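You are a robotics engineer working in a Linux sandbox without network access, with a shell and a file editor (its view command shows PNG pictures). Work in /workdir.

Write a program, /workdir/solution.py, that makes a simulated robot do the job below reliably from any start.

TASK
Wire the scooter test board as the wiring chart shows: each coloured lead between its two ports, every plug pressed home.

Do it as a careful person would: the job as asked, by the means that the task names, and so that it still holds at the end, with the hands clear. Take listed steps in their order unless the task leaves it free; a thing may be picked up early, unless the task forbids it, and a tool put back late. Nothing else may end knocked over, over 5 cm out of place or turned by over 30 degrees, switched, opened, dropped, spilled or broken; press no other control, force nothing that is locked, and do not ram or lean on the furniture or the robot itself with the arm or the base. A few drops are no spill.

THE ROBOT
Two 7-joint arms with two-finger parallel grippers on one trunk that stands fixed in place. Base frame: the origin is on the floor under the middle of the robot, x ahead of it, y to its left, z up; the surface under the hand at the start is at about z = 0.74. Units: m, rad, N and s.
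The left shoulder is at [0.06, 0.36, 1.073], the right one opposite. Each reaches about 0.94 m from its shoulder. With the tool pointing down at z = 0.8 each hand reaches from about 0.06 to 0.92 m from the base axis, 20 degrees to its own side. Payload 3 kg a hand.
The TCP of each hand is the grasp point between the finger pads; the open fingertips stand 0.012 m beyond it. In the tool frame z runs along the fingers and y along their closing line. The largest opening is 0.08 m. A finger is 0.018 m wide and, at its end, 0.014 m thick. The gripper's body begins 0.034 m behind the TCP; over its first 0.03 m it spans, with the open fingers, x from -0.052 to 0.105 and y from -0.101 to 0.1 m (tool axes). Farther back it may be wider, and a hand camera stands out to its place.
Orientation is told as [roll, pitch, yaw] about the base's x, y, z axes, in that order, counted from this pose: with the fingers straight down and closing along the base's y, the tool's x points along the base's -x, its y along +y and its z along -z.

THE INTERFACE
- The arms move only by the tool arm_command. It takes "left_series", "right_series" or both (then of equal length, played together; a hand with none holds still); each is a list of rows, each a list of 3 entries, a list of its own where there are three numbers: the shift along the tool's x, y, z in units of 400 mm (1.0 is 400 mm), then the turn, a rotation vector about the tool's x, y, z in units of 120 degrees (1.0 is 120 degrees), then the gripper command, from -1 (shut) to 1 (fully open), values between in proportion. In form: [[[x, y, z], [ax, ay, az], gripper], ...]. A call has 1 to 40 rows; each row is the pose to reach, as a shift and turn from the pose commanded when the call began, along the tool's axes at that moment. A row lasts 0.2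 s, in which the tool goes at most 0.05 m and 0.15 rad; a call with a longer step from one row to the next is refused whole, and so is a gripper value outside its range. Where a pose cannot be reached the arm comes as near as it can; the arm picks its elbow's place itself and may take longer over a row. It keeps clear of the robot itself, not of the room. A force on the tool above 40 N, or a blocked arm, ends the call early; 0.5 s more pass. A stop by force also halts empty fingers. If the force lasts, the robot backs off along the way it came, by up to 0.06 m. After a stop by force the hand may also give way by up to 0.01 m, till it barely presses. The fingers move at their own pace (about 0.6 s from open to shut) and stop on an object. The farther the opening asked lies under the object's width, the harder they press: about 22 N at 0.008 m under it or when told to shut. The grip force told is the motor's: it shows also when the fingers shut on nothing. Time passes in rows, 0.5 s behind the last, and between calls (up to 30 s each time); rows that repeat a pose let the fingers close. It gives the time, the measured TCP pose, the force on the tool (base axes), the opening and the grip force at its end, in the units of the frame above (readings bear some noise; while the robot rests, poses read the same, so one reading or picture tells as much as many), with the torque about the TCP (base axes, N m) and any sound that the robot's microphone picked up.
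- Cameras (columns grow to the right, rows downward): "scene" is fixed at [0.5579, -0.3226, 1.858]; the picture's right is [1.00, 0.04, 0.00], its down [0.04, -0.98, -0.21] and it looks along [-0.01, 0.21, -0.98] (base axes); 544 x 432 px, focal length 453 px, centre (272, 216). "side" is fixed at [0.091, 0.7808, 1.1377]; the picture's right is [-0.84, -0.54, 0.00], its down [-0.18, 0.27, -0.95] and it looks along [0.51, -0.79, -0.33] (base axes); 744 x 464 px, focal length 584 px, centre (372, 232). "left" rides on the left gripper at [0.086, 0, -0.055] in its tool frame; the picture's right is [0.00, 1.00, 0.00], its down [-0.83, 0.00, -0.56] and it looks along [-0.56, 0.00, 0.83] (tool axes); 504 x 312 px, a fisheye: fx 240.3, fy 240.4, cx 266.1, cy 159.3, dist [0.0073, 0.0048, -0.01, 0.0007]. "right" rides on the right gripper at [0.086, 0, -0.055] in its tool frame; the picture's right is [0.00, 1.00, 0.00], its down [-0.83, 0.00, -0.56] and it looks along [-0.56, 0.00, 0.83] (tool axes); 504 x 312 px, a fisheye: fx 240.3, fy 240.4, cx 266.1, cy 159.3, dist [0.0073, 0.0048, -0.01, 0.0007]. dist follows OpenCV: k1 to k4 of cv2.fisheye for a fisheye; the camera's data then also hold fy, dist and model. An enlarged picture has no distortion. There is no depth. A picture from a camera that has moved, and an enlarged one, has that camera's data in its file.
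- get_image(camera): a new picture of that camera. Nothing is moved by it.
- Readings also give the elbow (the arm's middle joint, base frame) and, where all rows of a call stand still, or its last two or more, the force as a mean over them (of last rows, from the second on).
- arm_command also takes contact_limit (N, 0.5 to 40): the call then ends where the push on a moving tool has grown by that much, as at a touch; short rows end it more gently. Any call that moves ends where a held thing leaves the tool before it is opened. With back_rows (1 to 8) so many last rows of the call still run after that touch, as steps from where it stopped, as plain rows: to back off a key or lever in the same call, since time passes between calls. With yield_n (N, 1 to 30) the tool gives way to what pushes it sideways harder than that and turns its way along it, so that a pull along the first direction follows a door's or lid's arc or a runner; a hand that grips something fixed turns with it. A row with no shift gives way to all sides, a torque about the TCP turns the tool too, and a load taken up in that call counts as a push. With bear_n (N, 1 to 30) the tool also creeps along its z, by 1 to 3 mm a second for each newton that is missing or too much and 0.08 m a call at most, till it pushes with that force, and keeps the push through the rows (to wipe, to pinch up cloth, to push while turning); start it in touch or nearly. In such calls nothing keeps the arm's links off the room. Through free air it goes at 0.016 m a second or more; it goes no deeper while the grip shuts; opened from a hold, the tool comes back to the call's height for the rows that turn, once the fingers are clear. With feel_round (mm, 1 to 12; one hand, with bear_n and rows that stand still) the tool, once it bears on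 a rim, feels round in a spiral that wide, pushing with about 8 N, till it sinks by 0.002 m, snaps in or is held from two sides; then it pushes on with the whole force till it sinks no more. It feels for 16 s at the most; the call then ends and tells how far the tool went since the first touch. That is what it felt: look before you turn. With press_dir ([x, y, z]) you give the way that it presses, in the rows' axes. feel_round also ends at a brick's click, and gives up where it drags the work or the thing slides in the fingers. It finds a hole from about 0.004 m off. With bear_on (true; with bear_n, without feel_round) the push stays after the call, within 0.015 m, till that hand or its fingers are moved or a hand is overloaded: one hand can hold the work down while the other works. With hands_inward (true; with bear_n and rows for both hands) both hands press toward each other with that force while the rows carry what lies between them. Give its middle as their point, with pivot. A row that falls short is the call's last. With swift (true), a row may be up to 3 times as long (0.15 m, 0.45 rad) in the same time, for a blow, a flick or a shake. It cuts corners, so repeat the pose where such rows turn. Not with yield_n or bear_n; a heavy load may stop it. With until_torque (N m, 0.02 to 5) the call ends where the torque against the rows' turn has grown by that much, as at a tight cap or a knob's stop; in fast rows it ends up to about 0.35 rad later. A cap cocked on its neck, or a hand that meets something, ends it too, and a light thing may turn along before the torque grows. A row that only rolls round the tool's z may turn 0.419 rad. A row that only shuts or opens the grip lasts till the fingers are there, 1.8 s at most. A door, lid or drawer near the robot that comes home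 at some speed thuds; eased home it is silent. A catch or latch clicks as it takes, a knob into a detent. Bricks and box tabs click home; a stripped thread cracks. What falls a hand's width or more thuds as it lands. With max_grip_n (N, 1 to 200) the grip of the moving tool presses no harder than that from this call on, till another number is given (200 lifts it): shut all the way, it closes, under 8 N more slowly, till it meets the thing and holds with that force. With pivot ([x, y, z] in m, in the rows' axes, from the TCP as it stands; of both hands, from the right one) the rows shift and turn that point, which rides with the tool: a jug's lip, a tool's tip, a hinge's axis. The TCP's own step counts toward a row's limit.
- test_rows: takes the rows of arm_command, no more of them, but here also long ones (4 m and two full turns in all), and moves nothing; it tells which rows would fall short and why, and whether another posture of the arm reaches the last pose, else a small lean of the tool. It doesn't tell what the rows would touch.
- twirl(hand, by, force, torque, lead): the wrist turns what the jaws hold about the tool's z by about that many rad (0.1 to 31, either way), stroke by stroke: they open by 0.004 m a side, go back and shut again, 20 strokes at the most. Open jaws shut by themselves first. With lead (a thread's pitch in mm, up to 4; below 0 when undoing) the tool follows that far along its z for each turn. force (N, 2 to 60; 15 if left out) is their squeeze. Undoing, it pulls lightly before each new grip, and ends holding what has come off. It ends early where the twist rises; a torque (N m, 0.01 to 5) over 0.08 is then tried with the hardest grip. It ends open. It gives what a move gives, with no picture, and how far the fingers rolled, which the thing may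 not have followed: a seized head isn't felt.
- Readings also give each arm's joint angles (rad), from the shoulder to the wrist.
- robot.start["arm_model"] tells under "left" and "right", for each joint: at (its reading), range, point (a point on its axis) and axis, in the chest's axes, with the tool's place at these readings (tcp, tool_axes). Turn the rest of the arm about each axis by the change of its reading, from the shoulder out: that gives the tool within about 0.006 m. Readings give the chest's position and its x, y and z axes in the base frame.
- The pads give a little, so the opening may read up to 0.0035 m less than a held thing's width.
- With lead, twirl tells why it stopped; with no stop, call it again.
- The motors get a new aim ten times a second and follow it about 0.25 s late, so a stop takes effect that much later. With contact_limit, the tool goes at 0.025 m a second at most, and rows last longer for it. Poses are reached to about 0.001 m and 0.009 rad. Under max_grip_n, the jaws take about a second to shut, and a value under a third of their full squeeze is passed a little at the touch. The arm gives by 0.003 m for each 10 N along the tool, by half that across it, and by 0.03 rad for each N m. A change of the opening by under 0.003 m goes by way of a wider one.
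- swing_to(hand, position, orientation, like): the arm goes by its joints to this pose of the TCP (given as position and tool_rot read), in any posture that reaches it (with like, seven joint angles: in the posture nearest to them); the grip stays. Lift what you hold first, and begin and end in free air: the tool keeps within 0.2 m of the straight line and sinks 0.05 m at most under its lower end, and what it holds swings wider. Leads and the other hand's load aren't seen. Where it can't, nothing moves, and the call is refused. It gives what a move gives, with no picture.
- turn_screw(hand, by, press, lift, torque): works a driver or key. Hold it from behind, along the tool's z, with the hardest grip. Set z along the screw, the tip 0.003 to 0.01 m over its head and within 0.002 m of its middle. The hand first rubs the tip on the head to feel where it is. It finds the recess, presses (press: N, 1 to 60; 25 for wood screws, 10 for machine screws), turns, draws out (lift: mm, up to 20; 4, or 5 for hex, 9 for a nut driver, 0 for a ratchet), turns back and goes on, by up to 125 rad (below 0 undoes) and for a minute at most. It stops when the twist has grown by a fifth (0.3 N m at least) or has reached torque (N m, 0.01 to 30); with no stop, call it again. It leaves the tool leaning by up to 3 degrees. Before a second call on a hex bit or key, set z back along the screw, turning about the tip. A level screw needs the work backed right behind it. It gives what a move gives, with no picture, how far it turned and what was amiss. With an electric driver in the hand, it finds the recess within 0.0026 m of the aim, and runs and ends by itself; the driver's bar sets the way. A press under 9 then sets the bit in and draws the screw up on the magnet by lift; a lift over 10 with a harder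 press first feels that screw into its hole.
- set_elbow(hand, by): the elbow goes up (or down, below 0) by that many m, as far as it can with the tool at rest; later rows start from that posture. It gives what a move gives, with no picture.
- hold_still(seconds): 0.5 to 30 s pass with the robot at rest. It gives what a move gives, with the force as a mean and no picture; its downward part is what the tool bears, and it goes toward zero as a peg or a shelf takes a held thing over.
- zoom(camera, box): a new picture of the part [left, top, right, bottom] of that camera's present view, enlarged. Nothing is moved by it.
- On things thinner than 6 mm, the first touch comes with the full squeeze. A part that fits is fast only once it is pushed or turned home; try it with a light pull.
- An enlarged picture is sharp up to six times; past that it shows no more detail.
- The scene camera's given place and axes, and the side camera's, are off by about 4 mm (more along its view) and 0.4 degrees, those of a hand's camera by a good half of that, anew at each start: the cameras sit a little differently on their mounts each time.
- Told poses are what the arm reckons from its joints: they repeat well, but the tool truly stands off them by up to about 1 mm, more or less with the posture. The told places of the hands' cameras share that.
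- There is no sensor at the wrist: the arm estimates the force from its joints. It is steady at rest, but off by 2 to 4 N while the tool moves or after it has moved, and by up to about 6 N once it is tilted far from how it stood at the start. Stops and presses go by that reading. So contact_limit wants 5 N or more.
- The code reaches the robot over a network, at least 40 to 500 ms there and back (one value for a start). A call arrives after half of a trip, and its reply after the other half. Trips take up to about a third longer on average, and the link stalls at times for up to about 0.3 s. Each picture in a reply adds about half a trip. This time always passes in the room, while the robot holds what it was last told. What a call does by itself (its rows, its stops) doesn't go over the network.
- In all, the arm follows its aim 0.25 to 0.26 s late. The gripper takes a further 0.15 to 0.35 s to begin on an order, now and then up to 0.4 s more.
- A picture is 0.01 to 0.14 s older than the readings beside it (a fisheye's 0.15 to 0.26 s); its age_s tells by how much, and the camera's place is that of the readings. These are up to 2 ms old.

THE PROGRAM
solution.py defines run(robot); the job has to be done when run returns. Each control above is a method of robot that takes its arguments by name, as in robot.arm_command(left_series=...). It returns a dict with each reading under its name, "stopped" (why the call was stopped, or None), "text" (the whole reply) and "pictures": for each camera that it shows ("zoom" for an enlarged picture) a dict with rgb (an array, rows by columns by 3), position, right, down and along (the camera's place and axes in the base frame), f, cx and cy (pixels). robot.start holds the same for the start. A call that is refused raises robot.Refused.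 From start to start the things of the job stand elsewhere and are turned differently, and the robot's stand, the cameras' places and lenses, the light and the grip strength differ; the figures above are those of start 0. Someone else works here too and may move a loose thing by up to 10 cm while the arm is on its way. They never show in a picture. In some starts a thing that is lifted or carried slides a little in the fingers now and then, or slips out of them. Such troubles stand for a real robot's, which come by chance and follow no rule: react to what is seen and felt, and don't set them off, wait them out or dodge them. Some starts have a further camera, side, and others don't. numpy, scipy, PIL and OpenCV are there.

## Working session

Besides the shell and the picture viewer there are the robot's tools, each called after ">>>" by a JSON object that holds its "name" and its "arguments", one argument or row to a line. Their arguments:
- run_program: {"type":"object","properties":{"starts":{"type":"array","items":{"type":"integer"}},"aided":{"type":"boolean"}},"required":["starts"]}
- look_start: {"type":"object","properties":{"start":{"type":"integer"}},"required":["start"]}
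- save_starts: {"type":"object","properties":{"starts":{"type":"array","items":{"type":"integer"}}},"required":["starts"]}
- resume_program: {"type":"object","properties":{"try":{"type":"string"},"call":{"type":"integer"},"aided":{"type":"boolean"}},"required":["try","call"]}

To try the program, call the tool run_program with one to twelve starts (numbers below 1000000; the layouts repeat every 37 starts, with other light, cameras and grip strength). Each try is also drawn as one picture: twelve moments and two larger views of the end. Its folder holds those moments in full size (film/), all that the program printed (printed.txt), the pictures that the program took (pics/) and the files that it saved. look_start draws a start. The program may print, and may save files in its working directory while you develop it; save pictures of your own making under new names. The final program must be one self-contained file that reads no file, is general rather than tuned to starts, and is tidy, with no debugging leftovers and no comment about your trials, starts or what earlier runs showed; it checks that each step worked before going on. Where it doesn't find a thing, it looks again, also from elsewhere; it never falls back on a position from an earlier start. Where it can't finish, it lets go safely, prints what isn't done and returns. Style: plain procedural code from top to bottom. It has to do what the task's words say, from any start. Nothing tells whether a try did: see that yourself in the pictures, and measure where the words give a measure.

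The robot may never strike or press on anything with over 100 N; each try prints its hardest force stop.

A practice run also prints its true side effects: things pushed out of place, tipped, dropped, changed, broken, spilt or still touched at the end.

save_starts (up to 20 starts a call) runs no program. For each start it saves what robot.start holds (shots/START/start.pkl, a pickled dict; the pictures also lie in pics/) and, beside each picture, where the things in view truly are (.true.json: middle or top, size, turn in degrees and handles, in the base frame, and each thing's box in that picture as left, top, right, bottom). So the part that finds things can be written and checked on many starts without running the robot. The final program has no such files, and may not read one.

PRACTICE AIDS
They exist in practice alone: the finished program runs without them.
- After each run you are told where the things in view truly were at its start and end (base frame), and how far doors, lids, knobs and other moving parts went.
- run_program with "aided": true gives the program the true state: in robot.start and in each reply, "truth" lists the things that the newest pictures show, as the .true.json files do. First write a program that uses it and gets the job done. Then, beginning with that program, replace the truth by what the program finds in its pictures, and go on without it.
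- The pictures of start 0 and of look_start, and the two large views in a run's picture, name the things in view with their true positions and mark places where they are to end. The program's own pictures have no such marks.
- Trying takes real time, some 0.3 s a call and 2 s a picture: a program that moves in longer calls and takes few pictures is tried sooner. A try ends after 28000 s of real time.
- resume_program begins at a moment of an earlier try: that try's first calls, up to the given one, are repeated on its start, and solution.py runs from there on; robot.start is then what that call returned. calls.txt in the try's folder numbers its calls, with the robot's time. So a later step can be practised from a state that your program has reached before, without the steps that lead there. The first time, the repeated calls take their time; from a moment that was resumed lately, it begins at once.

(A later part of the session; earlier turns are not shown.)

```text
truly, at the start (base frame, m): orange patch lead middle [0.649, 0.117, 0.743]; orange plug middle [0.502, 0.127, 0.746], turned -94.0 degrees; orange plug middle [0.796, 0.106, 0.746], turned -94.0 degrees; yellow patch lead middle [0.607, 0.167, 0.743]; yellow plug middle [0.46, 0.175, 0.746], turned -93.0 degrees; yellow plug middle [0.754, 0.158, 0.746], turned -93.0 degrees; purple patch lead middle [0.659, 0.225, 0.743]; purple plug middle [0.512, 0.229, 0.746], turned -91.0 degrees; purple plug middle [0.806, 0.222, 0.746], turned -91.0 degrees; brown patch lead middle [0.616, 0.273, 0.743]; brown plug middle [0.469, 0.269, 0.746], turned -88.0 degrees; brown plug middle [0.763, 0.277, 0.746], turned -89.0 degrees; black patch lead middle [0.598, 0.357, 0.743]; black plug middle [0.453, 0.333, 0.746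], turned -81.0 degrees; black plug middle [0.744, 0.38, 0.746], turned -81.0 degrees; green patch lead middle [0.628, -0.364, 0.743]
truly, at the end (base frame, m): orange patch lead middle [0.643, -0.244, 0.817]; orange plug middle [0.602, -0.264, 0.777], turned -95.0 degrees; orange plug middle [0.602, -0.213, 0.777], turned -98.0 degrees; yellow patch lead middle [0.609, 0.041, 0.828]; yellow plug middle [0.549, 0.052, 0.777], turned -95.0 degrees; yellow plug middle [0.602, 0.06, 0.777], turned -95.0 degrees; purple patch lead middle [0.589, -0.179, 0.824]; purple plug middle [0.548, -0.221, 0.777], turned -91.0 degrees; purple plug middle [0.548, -0.132, 0.777], turned -96.0 degrees; brown patch lead middle [0.644, -0.066, 0.818]; brown plug middle [0.602, -0.102, 0.777], turned -95.0 degrees; brown plug middle [0.603, -0.014, 0.777], turned -91.0 degrees; black patch lead middle [0.612, -0.233, 0.827]; black plug middle [0.548, -0.258, 0.777], turned -95.0 degrees; black plug middle [0.602, -0.176, 0.777], turned -95.0 degrees; green patch lead middle [0.628, -0.364, 0.743]
694, -0.    , -0.2455]))
[374 527s]     None ['stops so far: 1, the hardest at 40 N'] ('right', [0.5486, -0.0841, 0.9154], [-2.1, 0.6, -1.4], 0.0397, [1.346, 0.565, -1.114, 2.264, 1.719, 1.34, 0.745])
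[375 529s]     None ['stops so far: 1, the hardest at 40 N'] ('right', [0.5484, -0.0842, 0.9155], [-3.0, 0.8, -1.8], 0.0121, [1.34, 0.565, -1.11, 2.265, 1.724, 1.346, 0.737])
[375 529s] in hand right (array([0.0001, 0.    , 0.0251]), array([-0.0052, -0.    ,  1.    ]))
[376 530s]     None ['stops so far: 1, the hardest at 40 N'] ('left', [0.5489, -0.0601, 0.9046], [-3.4, 0.0, 0.6], 0.0298, [1.215, 0.525, -0.663, 2.033, 1.639, 0.895, -2.162])
[377 532s]     None ['stops so far: 1, the hardest at 40 N'] ('left', [0.5486, 0.007, 0.9642], [-1.9, -0.4, 2.2], 0.0298, [1.208, 0.3, -0.75, 2.169, 1.44, 0.902, -2.121])
[377 532s] step purple {'left': None, 'right': 'along'} [14]
[378 537s]     None ['stops so far: 1, the hardest at 40 N'] ('left', [0.5481, 0.0278, 0.9048], [-2.3, -0.6, 1.3], 0.0298, [1.154, 0.426, -0.735, 2.183, 1.573, 0.972, -2.274]) ('right', [0.5473, -0.1321, 0.8553], [-0.8, 0.3, -0.7], 0.0121, [1.656, 0.916, -1.25, 2.175, 1.121, 0.986, -0.269])
[380 537s] plug along purple (array([ 0.547, -0.133,  0.83 ]), array([ 0.,  0., -1.])) off guess [-0.0002 -0.0007 -0.0002] 0.0
[380 537s] in hand right (array([ 0.0003, -0.    ,  0.0253]), array([0., 0., 1.]))
[381 539s]     None ['stops so far: 1, the hardest at 40 N'] ('right', [0.548, -0.1317, 0.8056], [-1.6, 1.8, -0.5], 0.0121, [1.576, 0.974, -1.127, 2.15, 1.22, 0.922, -0.325])
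[383 542s]     None ['heard: snap', 'stops so far: 1, the hardest at 40 N'] ('right', [0.5487, -0.1316, 0.7883], [-6.2, -0.9, 19.4], 0.0121, [1.546, 0.991, -1.084, 2.135, 1.243, 0.897, -0.332])
[383 542s] insert 14 [ 0.0005  0.0002 -0.0013] [-6.2, -0.9, 19.4] True
[385 544s]     None ['stops so far: 1, the hardest at 40 N'] ('right', [0.5487, -0.1316, 0.7886], [-0.1, 0.3, -0.2], 0.022, [1.546, 0.99, -1.084, 2.136, 1.239, 0.895, -0.33])
[386 546s]     None ['stops so far: 1, the hardest at 40 N'] ('right', [0.5384, -0.1821, 0.9306], [-1.1, 0.9, -1.2], 0.022, [1.768, 0.799, -1.482, 2.269, 0.969, 1.058, -0.298])
[387 550s]     None ['stops so far: 1, the hardest at 40 N'] ('left', [0.3755, 0.3396, 1.1014], [-0.1, 0.1, 1.6], 0.0298, [0.346, -0.794, -0.237, 2.674, -0.18, 1.257, 0.236]) ('right', [0.3753, -0.3403, 1.1004], [-0.4, 0.9, -1.1], 0.022, [2.262, 1.077, -2.416, 2.634, 0.63, 1.48, -0.55])
[389 550s] real time 938.5274705886841

start 10: the program ran to its end; ended at 654 s after 379 calls; force stops 0; side effects: tb purple lead b is still touched; picture: runs/011_start10/film.png
truly, at the start (base frame, m): orange patch lead middle [0.564, 0.278, 0.743]; orange plug middle [0.418, 0.262, 0.746], turned -84.0 degrees; orange plug middle [0.711, 0.294, 0.746], turned -84.0 degrees; yellow patch lead middle [0.546, 0.34, 0.743]; yellow plug middle [0.399, 0.342, 0.746], turned -91.0 degrees; yellow plug middle [0.693, 0.338, 0.746], turned -91.0 degrees; purple patch lead middle [0.569, 0.387, 0.743]; purple plug middle [0.422, 0.386, 0.746], turned -89.0 degrees; purple plug middle [0.716, 0.388, 0.746], turned -89.0 degrees; brown patch lead middle [0.542, 0.423, 0.743]; brown plug middle [0.395, 0.418, 0.746], turned -88.0 degrees; brown plug middle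 [0.689, 0.428, 0.746], turned -88.0 degrees; black patch lead middle [0.592, 0.495, 0.743]; black plug middle [0.445, 0.487, 0.746], turned -87.0 degrees; black plug middle [0.739, 0.503, 0.746], turned -87.0 degrees; green patch lead middle [0.545, -0.217, 0.743]
truly, at the end (base frame, m): orange patch lead middle [0.595, -0.094, 0.815]; orange plug middle [0.553, -0.114, 0.777], turned -85.0 degrees; orange plug middle [0.552, -0.063, 0.777], turned -104.0 degrees; yellow patch lead middle [0.557, 0.192, 0.829]; yellow plug middle [0.498, 0.202, 0.777], turned -92.0 degrees; yellow plug middle [0.552, 0.211, 0.777], turned -96.0 degrees; purple patch lead middle [0.52, -0.011, 0.855]; purple plug middle [0.498, -0.071, 0.777], turned -89.0 degrees; purple plug middle [0.498, 0.076, 0.91], turned -172.0 degrees; brown patch lead middle [0.595, 0.084, 0.815]; brown plug middle [0.552, 0.048, 0.777], turned -93.0 degrees; brown plug middle [0.552, 0.136, 0.777], turned -94.0 degrees; black patch lead middle [0.563, -0.079, 0.827]; black plug middle [0.498, -0.109, 0.777], turned -86.0 degrees; black plug middle [0.552, -0.026, 0.777], turned -98.0 degrees; green patch lead middle [0.545, -0.217, 0.743]
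828 ]), array([ 0.0454,  0.    , -0.999 ])) off guess [0.001  0.0002 0.0002] 3.0
[364 628s] in hand right (array([-0.0006,  0.    ,  0.0266]), array([-0.0474,  0.    ,  0.9989]))
[365 631s]     None ['stops so far: 3'] ('right', [0.4971, -0.0708, 0.8064], [0.3, -1.4, 0.4], 0.0119, [2.676, -0.775, -2.149, 2.22, -1.042, 0.738, 1.267])
[367 634s]     None ['heard: snap', 'stops so far: 3'] ('right', [0.4989, -0.0709, 0.7896], [-2.5, -3.9, 19.9], 0.0119, [2.667, -0.853, -2.147, 2.196, -1.134, 0.766, 1.312])
[367 634s] insert 16 [ 0.0013  0.0001 -0.0014] [-2.5, -3.9, 19.9] True
[369 638s]     None ['stops so far: 3'] ('right', [0.499, -0.071, 0.7898], [-1.0, -1.6, 0.6], 0.0221, [2.667, -0.852, -2.145, 2.196, -1.133, 0.77, 1.312])
[370 640s]     None ['stops so far: 3'] ('right', [0.4869, -0.1214, 0.9331], [-1.5, -1.7, -0.4], 0.0221, [2.157, -0.627, -1.63, 2.363, -0.826, 0.927, 1.089])
[370 640s] step purple {'left': 'cross', 'right': None} [14]
[371 644s]     None ['stops so far: 3'] ('left', [0.4984, 0.089, 0.9051], [-1.9, -0.4, 1.0], 0.0119, [-0.89, 0.579, 1.319, 2.48, 0.848, 0.316, -2.065]) ('right', [0.4989, -0.0813, 1.0452], [-1.3, 0.4, -1.1], 0.0401, [1.838, -0.84, -1.407, 2.529, 0.18, 0.382, 1.745])
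[372 646s]     None ['stops so far: 3'] ('right', [0.4971, 0.0365, 0.936], [-1.0, 0.1, 0.3], 0.0401, [2.457, -0.948, -1.812, 2.393, 0.239, 0.03, 1.627])
[374 646s] plug cross purple (array([0.4986, 0.0871, 0.9032]), array([ 0.0474,  0.8523, -0.5209])) off guess [0.0001 0.0008 0.0006] 4.0
[374 646s] in hand left (array([-0.0002,  0.    ,  0.0028]), array([ 0.9581,  0.    , -0.2865]))
[375 649s]     stopped in row 3 (right hand): the arm was blocked; the commanded pose is now the measured one ['the right forearm leant on something, up to 17 N', 'stops so far: 4'] ('right', [0.4969, 0.0457, 0.9294], [-1.1, -0.2, 0.5], 0.0401, [2.494, -0.979, -1.831, 2.374, 0.236, 0.009, 1.613])
[375 649s] MISHAP purple a move was stopped: stopped in row 3 (right hand): the arm was blocked; the commanded pose is now the measured one
[377 651s]     None ['the right forearm leant on something, up to 10 N', 'stops so far: 4'] ('right', [0.4969, 0.0457, 0.9294], [-1.1, -0.4, 0.4], 0.0401, [2.494, -0.979, -1.831, 2.374, 0.236, 0.009, 1.613])
[378 653s]     None ['the right forearm leant on something, up to 10 N', 'stops so far: 4'] ('right', [0.4973, -0.0217, 0.9735], [-0.6, 1.3, -0.6], 0.0401, [2.189, -0.897, -1.66, 2.491, 0.248, 0.148, 1.614])
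[379 653s] real time 945.8141067028046

start 21: the program crashed; ended at 51 s after 29 calls; force stops 0; side effects: none; picture: runs/011_start21/film.png
truly, at the start (base frame, m): orange patch lead middle [0.648, 0.335, 0.743]; orange plug middle [0.501, 0.343, 0.746], turned -93.0 degrees; orange plug middle [0.795, 0.328, 0.746], turned -93.0 degrees; yellow patch lead middle [0.69, 0.378, 0.743]; yellow plug middle [0.543, 0.373, 0.746], turned -88.0 degrees; yellow plug middle [0.837, 0.382, 0.746], turned -88.0 degrees; purple patch lead middle [0.652, 0.42, 0.743]; purple plug middle [0.505, 0.425, 0.746], turned -92.0 degrees; purple plug middle [0.799, 0.416, 0.746], turned -92.0 degrees; brown patch lead middle [0.7, 0.47, 0.743]; brown plug middle [0.553, 0.482, 0.746], turned -95.0 degrees; brown plug middle [0.847, 0.458, 0.746], turned -95.0 degrees; black patch lead middle [0.638, 0.526, 0.743]; black plug middle [0.492, 0.506, 0.746], turned -82.0 degrees; black plug middle [0.784, 0.546, 0.746], turned -82.0 degrees; green patch lead middle [0.658, -0.182, 0.743]
truly, at the end (base frame, m): orange patch lead middle [0.648, 0.335, 0.743]; orange plug middle [0.501, 0.343, 0.746], turned -93.0 degrees; orange plug middle [0.795, 0.328, 0.746], turned -93.0 degrees; yellow patch lead middle [0.69, 0.378, 0.743]; yellow plug middle [0.543, 0.373, 0.746], turned -88.0 degrees; yellow plug middle [0.837, 0.382, 0.746], turned -88.0 degrees; purple patch lead middle [0.652, 0.42, 0.743]; purple plug middle [0.505, 0.425, 0.746], turned -92.0 degrees; purple plug middle [0.799, 0.416, 0.746], turned -92.0 degrees; brown patch lead middle [0.7, 0.47, 0.743]; brown plug middle [0.553, 0.482, 0.746], turned -95.0 degrees; brown plug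 middle [0.847, 0.458, 0.746], turned -95.0 degrees; black patch lead middle [0.638, 0.526, 0.743]; black plug middle [0.492, 0.506, 0.746], turned -82.0 degrees; black plug middle [0.784, 0.546, 0.746], turned -82.0 degrees; green patch lead middle [0.658, -0.182, 0.743]
[12 20s]     stopped in row 6 (left hand): the force on the tool changed by as much as was asked; the commanded pose now lies on the row's line, as far along as the tool got [] ('left', [0.6389, 0.1182, 0.776], [0.0, -0.4, 0.5], 0.0041, [0.304, 0.695, 0.093, 1.887, -0.112, 0.569, 0.471])
[12 20s] felt left 0.764 [0.0, -0.4, 0.5]
[15 28s]     None ['right hand out of reach, approached as far as the arm can: row 12 (row 12: the arm is stretched; short by 0.018 m and 0.017 rad)'] ('left', [0.4384, 0.3396, 1.1], [-0.4, 0.4, 1.6], 0.0799, [0.082, -0.546, -0.023, 2.531, -0.019, 1.157, 0.072]) ('right', [0.6487, 0.0386, 0.9537], [-2.0, -0.7, -2.6], 0.0799, [0.475, 1.169, 0.155, 0.487, 0.113, 1.902, 0.578])
[26 46s]     stopped in row 7 (right hand): the force on the tool changed by as much as was asked; the commanded pose now lies on the row's line, as far along as the tool got [] ('right', [0.6367, 0.0176, 0.7764], [-1.5, -2.2, 0.5], 0.0049, [0.545, 0.84, 0.04, 1.597, -0.051, 0.709, 0.609])
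[26 46s] felt right 0.7644 [-1.5, -2.2, 0.5]
[29 51s] real time 71.80876564979553
Traceback (most recent call last):
  File "solution.py", line 584, in run
    calibrate()
    ~~~~~~~~~^^
  File "solution.py", line 312, in calibrate
    raise RuntimeError('too few sockets are to be seen')
RuntimeError: too few sockets are to be seen

start 27: the program ran to its end; ended at 597 s after 394 calls; force stops 1, the hardest at 40 N; side effects: none; picture: runs/011_start27/film.png
truly, at the start (base frame, m): orange patch lead middle [0.576, 0.13, 0.743]; orange plug middle [0.429, 0.132, 0.746], turned -91.0 degrees; orange plug middle [0.723, 0.127, 0.746], turned -91.0 degrees; yellow patch lead middle [0.6, 0.178, 0.743]; yellow plug middle [0.453, 0.178, 0.746], turned -90.0 degrees; yellow plug middle [0.747, 0.179, 0.746], turned -89.0 degrees; purple patch lead middle [0.581, 0.23, 0.743]; purple plug middle [0.433, 0.231, 0.746], turned -90.0 degrees; purple plug middle [0.728, 0.23, 0.746], turned -90.0 degrees; brown patch lead middle [0.537, 0.197, 0.743]; brown plug middle [0.39, 0.197, 0.746], turned -91.0 degrees; brown plug middle [0.684, 0.196, 0.746], turned -93.0 degrees; black patch lead middle [0.536, 0.338, 0.743]; black plug middle [0.389, 0.34, 0.746], turned -91.0 degrees; black plug middle [0.683, 0.336, 0.746], turned -91.0 degrees; green patch lead middle [0.613, -0.38, 0.743]
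truly, at the end (base frame, m): orange patch lead middle [0.595, -0.247, 0.815]; orange plug middle [0.553, -0.264, 0.777], turned -96.0 degrees; orange plug middle [0.552, -0.213, 0.777], turned -95.0 degrees; yellow patch lead middle [0.561, 0.039, 0.823]; yellow plug middle [0.498, 0.052, 0.777], turned -90.0 degrees; yellow plug middle [0.553, 0.06, 0.777], turned -99.0 degrees; purple patch lead middle [0.539, -0.182, 0.823]; purple plug middle [0.498, -0.221, 0.777], turned -86.0 degrees; purple plug middle [0.498, -0.132, 0.777], turned -100.0 degrees; brown patch lead middle [0.594, -0.065, 0.817]; brown plug middle [0.552, -0.102, 0.777], turned -95.0 degrees; brown plug middle [0.552, -0.014, 0.777], turned -88.0 degrees; black patch lead middle [0.56, -0.233, 0.827]; black plug middle [0.498, -0.258, 0.777], turned -97.0 degrees; black plug middle [0.552, -0.176, 0.777], turned -91.0 degrees; green patch lead middle [0.613, -0.38, 0.743]
[379 573s]     None ['stops so far: 1, the hardest at 40 N'] ('right', [0.4996, -0.0849, 0.9155], [-1.3, 1.2, 3.3], 0.0121, [2.089, -0.955, -1.761, 2.539, 0.332, 0.183, 1.36])
[379 573s] in hand right (array([ 0.0002, -0.    ,  0.0235]), array([-0.0015, -0.    ,  1.    ]))
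[380 575s]     None ['stops so far: 1, the hardest at 40 N'] ('left', [0.4999, -0.0617, 0.905], [0.4, -0.2, 0.5], 0.0298, [0.478, 0.349, 0.225, 2.166, 1.489, 0.548, -2.208])
[381 576s]     None ['stops so far: 1, the hardest at 40 N'] ('left', [0.4988, 0.0061, 0.9657], [-0.3, -1.8, -1.9], 0.0298, [0.401, 0.119, 0.169, 2.32, 1.349, 0.675, -2.11])
[381 576s] step purple {'left': None, 'right': 'along'} [14]
[382 581s]     None ['stops so far: 1, the hardest at 40 N'] ('left', [0.4996, 0.0271, 0.9046], [-0.2, 0.3, -0.1], 0.0298, [0.372, 0.236, 0.161, 2.327, 1.463, 0.674, -2.307]) ('right', [0.4985, -0.1328, 0.8553], [-1.2, 0.7, -0.9], 0.0121, [2.576, -0.442, -2.155, 2.382, -0.658, 0.611, 0.937])
[384 581s] plug along purple (array([ 0.498, -0.133,  0.831]), array([ 0.,  0., -1.])) off guess [-0.0002 -0.0003 -0.0008] 0.0
[384 581s] in hand right (array([ 0.0004, -0.    ,  0.0243]), array([-0.004, -0.   ,  1.   ]))
[385 583s]     None ['stops so far: 1, the hardest at 40 N'] ('right', [0.4991, -0.1312, 0.8047], [-0.8, 1.2, 0.8], 0.0121, [2.594, -0.651, -2.21, 2.328, -0.984, 0.627, 1.152])
[386 584s]     None ['stops so far: 1, the hardest at 40 N'] ('right', [0.4988, -0.1324, 0.8045], [-0.4, 1.3, 0.4], 0.0121, [2.587, -0.654, -2.204, 2.327, -0.974, 0.632, 1.14])
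[388 588s]     None ['heard: snap', 'stops so far: 1, the hardest at 40 N'] ('right', [0.4989, -0.1321, 0.7876], [-5.1, -3.6, 20.5], 0.0121, [2.588, -0.728, -2.213, 2.302, -1.072, 0.653, 1.199])
[388 588s] insert 14 [-0.0001 -0.     -0.0017] [-5.1, -3.6, 20.5] True
[390 590s]     None ['stops so far: 1, the hardest at 40 N'] ('right', [0.4989, -0.1321, 0.7879], [-0.3, 0.4, 2.0], 0.022, [2.588, -0.724, -2.211, 2.304, -1.072, 0.656, 1.199])
[391 592s]     None ['stops so far: 1, the hardest at 40 N'] ('right', [0.4894, -0.1831, 0.9323], [-0.2, 1.4, 0.2], 0.022, [1.918, -0.508, -1.55, 2.457, -0.703, 0.834, 0.894])
[392 596s]     None ['stops so far: 1, the hardest at 40 N'] ('left', [0.3254, 0.3405, 1.0991], [-0.3, -0.9, 1.2], 0.0298, [-0.239, -1.009, 0.253, 2.786, 0.218, 1.349, -0.147]) ('right', [0.326, -0.3394, 1.0999], [0.2, 0.6, -0.3], 0.022, [1.035, -1.295, -0.675, 2.728, -0.649, 1.625, 0.78])
[394 596s] real time 937.750825881958

start 29: the program ran to its end; ended at 629 s after 441 calls; force stops 1, the hardest at 40 N; side effects: none; picture: runs/011_start29/film.png
truly, at the start (base frame, m): orange patch lead middle [0.729, 0.285, 0.743]; orange plug middle [0.582, 0.273, 0.746], turned -86.0 degrees; orange plug middle [0.876, 0.296, 0.746], turned -86.0 degrees; yellow patch lead middle [0.711, 0.335, 0.743]; yellow plug middle [0.563, 0.343, 0.746], turned -93.0 degrees; yellow plug middle [0.857, 0.328, 0.746], turned -93.0 degrees; purple patch lead middle [0.704, 0.377, 0.743]; purple plug middle [0.557, 0.376, 0.746], turned -90.0 degrees; purple plug middle [0.851, 0.377, 0.746], turned -90.0 degrees; brown patch lead middle [0.701, 0.421, 0.743]; brown plug middle [0.554, 0.419, 0.746], turned -89.0 degrees; brown plug middle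 [0.848, 0.424, 0.746], turned -89.0 degrees; black patch lead middle [0.694, 0.488, 0.743]; black plug middle [0.547, 0.481, 0.746], turned -87.0 degrees; black plug middle [0.841, 0.495, 0.746], turned -87.0 degrees; green patch lead middle [0.753, -0.218, 0.743]
truly, at the end (base frame, m): orange patch lead middle [0.774, -0.106, 0.783]; orange plug middle [0.771, -0.201, 0.747], turned 119.0 degrees; orange plug middle [0.702, -0.063, 0.777], turned -99.0 degrees; yellow patch lead middle [0.713, 0.198, 0.806]; yellow plug middle [0.648, 0.202, 0.777], turned -77.0 degrees; yellow plug middle [0.702, 0.21, 0.777], turned -97.0 degrees; purple patch lead middle [0.69, -0.03, 0.823]; purple plug middle [0.648, -0.071, 0.777], turned -89.0 degrees; purple plug middle [0.649, 0.018, 0.777], turned -102.0 degrees; brown patch lead middle [0.741, 0.101, 0.8]; brown plug middle [0.702, 0.048, 0.777], turned -66.0 degrees; brown plug middle [0.702, 0.136, 0.777], turned -97.0 degrees; black patch lead middle [0.712, -0.084, 0.825]; black plug middle [0.648, -0.108, 0.777], turned -94.0 degrees; black plug middle [0.702, -0.026, 0.777], turned -92.0 degrees; green patch lead middle [0.753, -0.218, 0.743]
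607s]     None ['stops so far: 1, the hardest at 40 N'] ('right', [0.6475, 0.0665, 0.9169], [-1.0, 0.8, 0.2], 0.0123, [2.731, -1.103, -2.025, 1.822, -0.002, 0.335, 1.777])
[426 607s] in hand right (array([-0.0002,  0.    ,  0.0247]), array([-0.0009,  0.    ,  1.    ]))
[427 608s]     None ['stops so far: 1, the hardest at 40 N'] ('left', [0.6474, 0.0895, 0.9042], [-0.9, -1.2, 2.6], 0.0299, [0.178, 0.489, 0.12, 1.937, 1.133, 0.836, -2.143])
[428 610s]     None ['stops so far: 1, the hardest at 40 N'] ('left', [0.6479, 0.1567, 0.9652], [0.0, -1.9, 1.1], 0.0299, [0.096, 0.344, 0.066, 1.988, 1.037, 0.981, -2.107])
[428 610s] step purple {'left': None, 'right': 'along'} [14]
[429 614s]     None ['stops so far: 1, the hardest at 40 N'] ('left', [0.648, 0.1779, 0.904], [-1.0, -0.3, 1.9], 0.0299, [0.063, 0.449, 0.066, 1.991, 1.093, 0.944, -2.234]) ('right', [0.6475, 0.0177, 0.8536], [-0.1, -0.1, -0.2], 0.0123, [2.857, -1.295, -1.864, 1.504, -1.269, 1.306, 1.141])
[431 614s] plug along purple (array([0.6458, 0.018 , 0.8291]), array([-0.0948,  0.    , -0.9955])) off guess [-0.002   0.0003  0.0002] 6.0
[431 614s] in hand right (array([0.0018, 0.    , 0.0245]), array([ 0.0988, -0.    ,  0.9951]))
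[432 616s]     None ['stops so far: 1, the hardest at 40 N'] ('right', [0.6489, 0.0192, 0.804], [-0.5, 0.0, -1.4], 0.0123, [2.857, -1.456, -1.822, 1.468, -1.426, 1.335, 1.147])
[433 617s]     None ['stops so far: 1, the hardest at 40 N'] ('right', [0.6503, 0.018, 0.8041], [-0.7, -0.4, -2.6], 0.0123, [2.857, -1.454, -1.822, 1.466, -1.426, 1.335, 1.152])
[435 620s]     None ['heard: snap', 'stops so far: 1, the hardest at 40 N'] ('right', [0.6501, 0.0184, 0.789], [-3.5, -2.1, 16.1], 0.0123, [2.855, -1.51, -1.803, 1.457, -1.485, 1.346, 1.157])
[435 620s] insert 14 [0.0005 0.0001 0.0005] [-3.5, -2.1, 16.1] True
[437 623s]     None ['stops so far: 1, the hardest at 40 N'] ('right', [0.65, 0.0184, 0.7892], [-0.7, 0.8, -1.1], 0.0222, [2.855, -1.506, -1.805, 1.461, -1.485, 1.346, 1.161])
[438 625s]     None ['stops so far: 1, the hardest at 40 N'] ('right', [0.6401, -0.0327, 0.929], [0.9, 0.0, -1.9], 0.0222, [2.662, -1.339, -1.621, 1.634, -1.333, 1.506, 1.143])
[439 629s]     None ['stops so far: 1, the hardest at 40 N'] ('left', [0.4735, 0.34, 1.0988], [0.9, 0.5, 0.3], 0.0299, [-0.091, -0.436, 0.127, 2.442, 0.056, 1.127, 0.002]) ('right', [0.476, -0.3398, 1.0995], [1.1, 0.6, -1.2], 0.0222, [1.658, -1.428, -1.025, 2.316, -1.073, 1.854, 0.946])
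[441 629s] real time 1040.8543140888214

start 30: the program ran to its end; ended at 656 s after 392 calls; force stops 3, the hardest at 55 N; side effects: none; picture: runs/011_start30/film.png
truly, at the start (base frame, m): orange patch lead middle [0.737, 0.113, 0.743]; orange plug middle [0.59, 0.107, 0.746], turned -88.0 degrees; orange plug middle [0.884, 0.119, 0.746], turned -88.0 degrees; yellow patch lead middle [0.743, 0.17, 0.743]; yellow plug middle [0.595, 0.167, 0.746], turned -89.0 degrees; yellow plug middle [0.89, 0.173, 0.746], turned -89.0 degrees; purple patch lead middle [0.758, 0.204, 0.743]; purple plug middle [0.611, 0.198, 0.746], turned -88.0 degrees; purple plug middle [0.905, 0.21, 0.746], turned -88.0 degrees; brown patch lead middle [0.747, 0.271, 0.743]; brown plug middle [0.6, 0.264, 0.746], turned -87.0 degrees; brown plug middle [0.894, 0.277, 0.746], turned -87.0 degrees; black patch lead middle [0.709, 0.354, 0.743]; black plug middle [0.563, 0.334, 0.746], turned -82.0 degrees; black plug middle [0.855, 0.375, 0.746], turned -82.0 degrees; green patch lead middle [0.716, -0.365, 0.743]
truly, at the end (base frame, m): orange patch lead middle [0.737, 0.107, 0.743]; orange plug middle [0.591, 0.105, 0.747], turned -96.0 degrees; orange plug middle [0.883, 0.119, 0.747], turned -87.0 degrees; yellow patch lead middle [0.713, 0.048, 0.805]; yellow plug middle [0.648, 0.052, 0.777], turned -73.0 degrees; yellow plug middle [0.703, 0.06, 0.777], turned -95.0 degrees; purple patch lead middle [0.689, -0.184, 0.822]; purple plug middle [0.648, -0.221, 0.777], turned -86.0 degrees; purple plug middle [0.649, -0.132, 0.777], turned -102.0 degrees; brown patch lead middle [0.758, -0.05, 0.8]; brown plug middle [0.702, -0.103, 0.777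], turned -91.0 degrees; brown plug middle [0.805, 0.058, 0.769], turned -180.0 degrees; black patch lead middle [0.712, -0.233, 0.825]; black plug middle [0.648, -0.259, 0.777], turned -89.0 degrees; black plug middle [0.703, -0.176, 0.777], turned -100.0 degrees; green patch lead middle [0.716, -0.365, 0.743]
])
[377 629s]     None ['stops so far: 3, the hardest at 55 N'] ('right', [0.6476, -0.0873, 0.9152], [2.2, -3.4, 3.2], 0.0121, [0.656, 0.545, -0.469, 1.92, 1.478, 1.166, 0.848])
[377 629s] in hand right (array([0.0009, 0.    , 0.0272]), array([0.0017, 0.    , 1.    ]))
[378 630s]     None ['stops so far: 3, the hardest at 55 N'] ('left', [0.6476, -0.0621, 0.9045], [0.9, -1.7, 0.5], 0.0301, [0.744, 0.653, -0.272, 1.703, 1.386, 0.86, -2.028])
[379 632s]     None ['stops so far: 3, the hardest at 55 N'] ('left', [0.6478, 0.0056, 0.964], [2.4, -0.8, 1.5], 0.0301, [0.693, 0.473, -0.325, 1.836, 1.281, 0.941, -2.012])
[379 632s] step purple {'left': None, 'right': 'along'} [14]
[380 637s]     None ['stops so far: 3, the hardest at 55 N'] ('left', [0.647, 0.0255, 0.9046], [0.8, -0.6, 1.7], 0.0301, [0.641, 0.557, -0.293, 1.852, 1.353, 0.93, -2.14]) ('right', [0.6482, -0.1331, 0.8554], [0.4, -1.0, 0.7], 0.0121, [0.993, 0.665, -0.672, 1.883, 0.567, 0.789, 0.016])
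[382 637s] plug along purple (array([ 0.6464, -0.133 ,  0.829 ]), array([-0.0476,  0.    , -0.9989])) off guess [-0.0011  0.0002  0.0008] 3.0
[382 637s] in hand right (array([0.002 , 0.    , 0.0264]), array([0.0526, 0.    , 0.9986]))
[383 640s]     None ['stops so far: 3, the hardest at 55 N'] ('right', [0.6496, -0.1324, 0.8055], [0.9, -1.7, 0.4], 0.0121, [0.944, 0.766, -0.613, 1.85, 0.642, 0.738, -0.028])
[384 641s]     None ['stops so far: 3, the hardest at 55 N'] ('right', [0.6502, -0.133, 0.8065], [-0.4, -1.0, 0.2], 0.0121, [0.948, 0.764, -0.616, 1.852, 0.635, 0.731, -0.033])
[386 645s]     None ['heard: snap', 'stops so far: 3, the hardest at 55 N'] ('right', [0.6502, -0.1319, 0.7903], [-4.7, 0.4, 20.1], 0.0121, [0.927, 0.792, -0.588, 1.843, 0.654, 0.703, -0.044])
[386 645s] insert 14 [ 0.0004  0.0011 -0.0005] [-4.7, 0.4, 20.1] True
[388 648s]     None ['stops so far: 3, the hardest at 55 N'] ('right', [0.6502, -0.1319, 0.7904], [-0.1, -0.5, 1.9], 0.022, [0.929, 0.791, -0.586, 1.845, 0.651, 0.702, -0.042])
[389 650s]     None ['stops so far: 3, the hardest at 55 N'] ('right', [0.6389, -0.1849, 0.9322], [-0.5, -0.3, -0.3], 0.022, [1.038, 0.469, -0.799, 1.976, 0.436, 0.878, 0.007])
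[390 654s]     None ['stops so far: 3, the hardest at 55 N'] ('left', [0.4754, 0.3408, 1.101], [-0.1, 0.2, 0.3], 0.0301, [0.422, -0.452, -0.339, 2.428, -0.159, 1.148, 0.18]) ('right', [0.4744, -0.339, 1.0995], [0.8, -0.5, -0.7], 0.022, [0.955, -0.623, -0.785, 2.412, -0.452, 1.236, 0.435])
[392 654s] real time 943.5826561450958

start 33: the program ran to its end; ended at 339 s after 219 calls; force stops 2, the hardest at 40 N; side effects: tb yellow lead a is still touched; picture: runs/011_start33/film.png
truly, at the start (base frame, m): orange patch lead middle [0.598, 0.335, 0.743]; orange plug middle [0.451, 0.339, 0.746], turned -92.0 degrees; orange plug middle [0.745, 0.331, 0.746], turned -92.0 degrees; yellow patch lead middle [0.566, 0.387, 0.743]; yellow plug middle [0.419, 0.386, 0.746], turned -89.0 degrees; yellow plug middle [0.713, 0.389, 0.746], turned -89.0 degrees; purple patch lead middle [0.577, 0.417, 0.743]; purple plug middle [0.43, 0.416, 0.746], turned -90.0 degrees; purple plug middle [0.724, 0.418, 0.746], turned -90.0 degrees; brown patch lead middle [0.588, 0.48, 0.743]; brown plug middle [0.441, 0.476, 0.746], turned -89.0 degrees; brown plug middle [0.736, 0.484, 0.746], turned -89.0 degrees; black patch lead middle [0.568, 0.534, 0.743]; black plug middle [0.421, 0.55, 0.746], turned -96.0 degrees; black plug middle [0.714, 0.518, 0.746], turned -96.0 degrees; green patch lead middle [0.541, -0.167, 0.743]
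truly, at the end (base frame, m): orange patch lead middle [0.594, -0.046, 0.814]; orange plug middle [0.552, -0.064, 0.777], turned -94.0 degrees; orange plug middle [0.552, -0.013, 0.777], turned -96.0 degrees; yellow patch lead middle [0.517, 0.037, 1.08]; yellow plug middle [0.515, 0.019, 1.227], turned -3.0 degrees; yellow plug middle [0.517, 0.041, 0.932], turned -5.0 degrees; purple patch lead middle [0.576, 0.409, 0.743]; purple plug middle [0.429, 0.415, 0.746], turned -97.0 degrees; purple plug middle [0.722, 0.418, 0.747], turned -86.0 degrees; brown patch lead middle [0.595, 0.134, 0.813]; brown plug middle [0.552, 0.098, 0.777], turned -95.0 degrees; brown plug middle [0.552, 0.186, 0.777], turned -93.0 degrees; black patch lead middle [0.568, 0.534, 0.743]; black plug middle [0.421, 0.55, 0.746], turned -96.0 degrees; black plug middle [0.714, 0.518, 0.746], turned -96.0 degrees; green patch lead middle [0.541, -0.167, 0.743]
 -0.784])
[209 329s] MISHAP yellow a move was stopped: stopped in row 4 (right hand): the arm was blocked; the commanded pose is now the measured one
[211 330s]     None ['the right forearm leant on something, up to 22 N', 'hardest press of base, trunk or arm so far: 45 N', 'stops so far: 3, the hardest at 40 N'] ('right', [0.5124, -0.0965, 1.0106], [-0.1, -1.9, -1.3], 0.0499, [1.89, -1.443, -1.621, 2.461, -0.869, 0.534, -0.782])
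[212 332s]     None ['the right forearm leant on something, up to 22 N', 'hardest press of base, trunk or arm so far: 45 N', 'stops so far: 3, the hardest at 40 N'] ('right', [0.5127, -0.1655, 1.0523], [1.0, -0.8, -2.2], 0.0499, [1.689, -1.457, -1.489, 2.489, -0.702, 0.705, -0.897])
[212 332s] step yellow {'left': 'cross', 'right': None} [0, 10]
[213 334s]     None ['hardest press of base, trunk or arm so far: 45 N', 'stops so far: 3, the hardest at 40 N'] ('left', [0.5157, 0.0208, 1.2444], [2.1, 0.5, -1.9], 0.0115, [1.066, -0.26, -0.56, 2.101, 0.887, 0.937, 1.63]) ('right', [0.5154, -0.1106, 1.0333], [0.7, -0.2, -1.4], 0.0499, [1.862, -1.265, -1.511, 2.438, -0.754, 0.634, -0.763])
[214 334s] plug hang yellow (array([0.517, 0.04 , 0.919]), array([-0., -0., -1.])) off guess [ 0.0015 -0.03   -0.0555] 0.0
[215 336s]     stopped in row 3 (right hand): the force on the tool passed its limit at 40 N (the readings are from after the stop); the commanded pose is now the measured one ['the right forearm leant on something, up to 33 N', 'hardest press of base, trunk or arm so far: 45 N', 'stops so far: 4, the hardest at 40 N'] ('right', [0.5143, -0.1001, 1.0184], [0.3, -0.5, -1.6], 0.0499, [1.885, -1.346, -1.588, 2.457, -0.775, 0.538, -0.822])
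[215 336s] MISHAP yellow a move was stopped: stopped in row 3 (right hand): the force on the tool passed its limit at 40 N (the readings are from after the stop); the commanded pose is now the measured one
[217 337s]     None ['the right forearm leant on something, up to 20 N', 'hardest press of base, trunk or arm so far: 45 N', 'stops so far: 4, the hardest at 40 N'] ('right', [0.5144, -0.1002, 1.0183], [-0.1, -0.4, -1.9], 0.0499, [1.885, -1.346, -1.588, 2.457, -0.775, 0.536, -0.822])
[218 339s]     None ['the right forearm leant on something, up to 16 N', 'hardest press of base, trunk or arm so far: 45 N', 'stops so far: 4, the hardest at 40 N'] ('right', [0.5164, -0.1672, 1.0634], [0.4, 0.3, -1.3], 0.0499, [1.696, -1.403, -1.447, 2.466, -0.668, 0.738, -0.89])
[219 339s] real time 562.1461346149445
```

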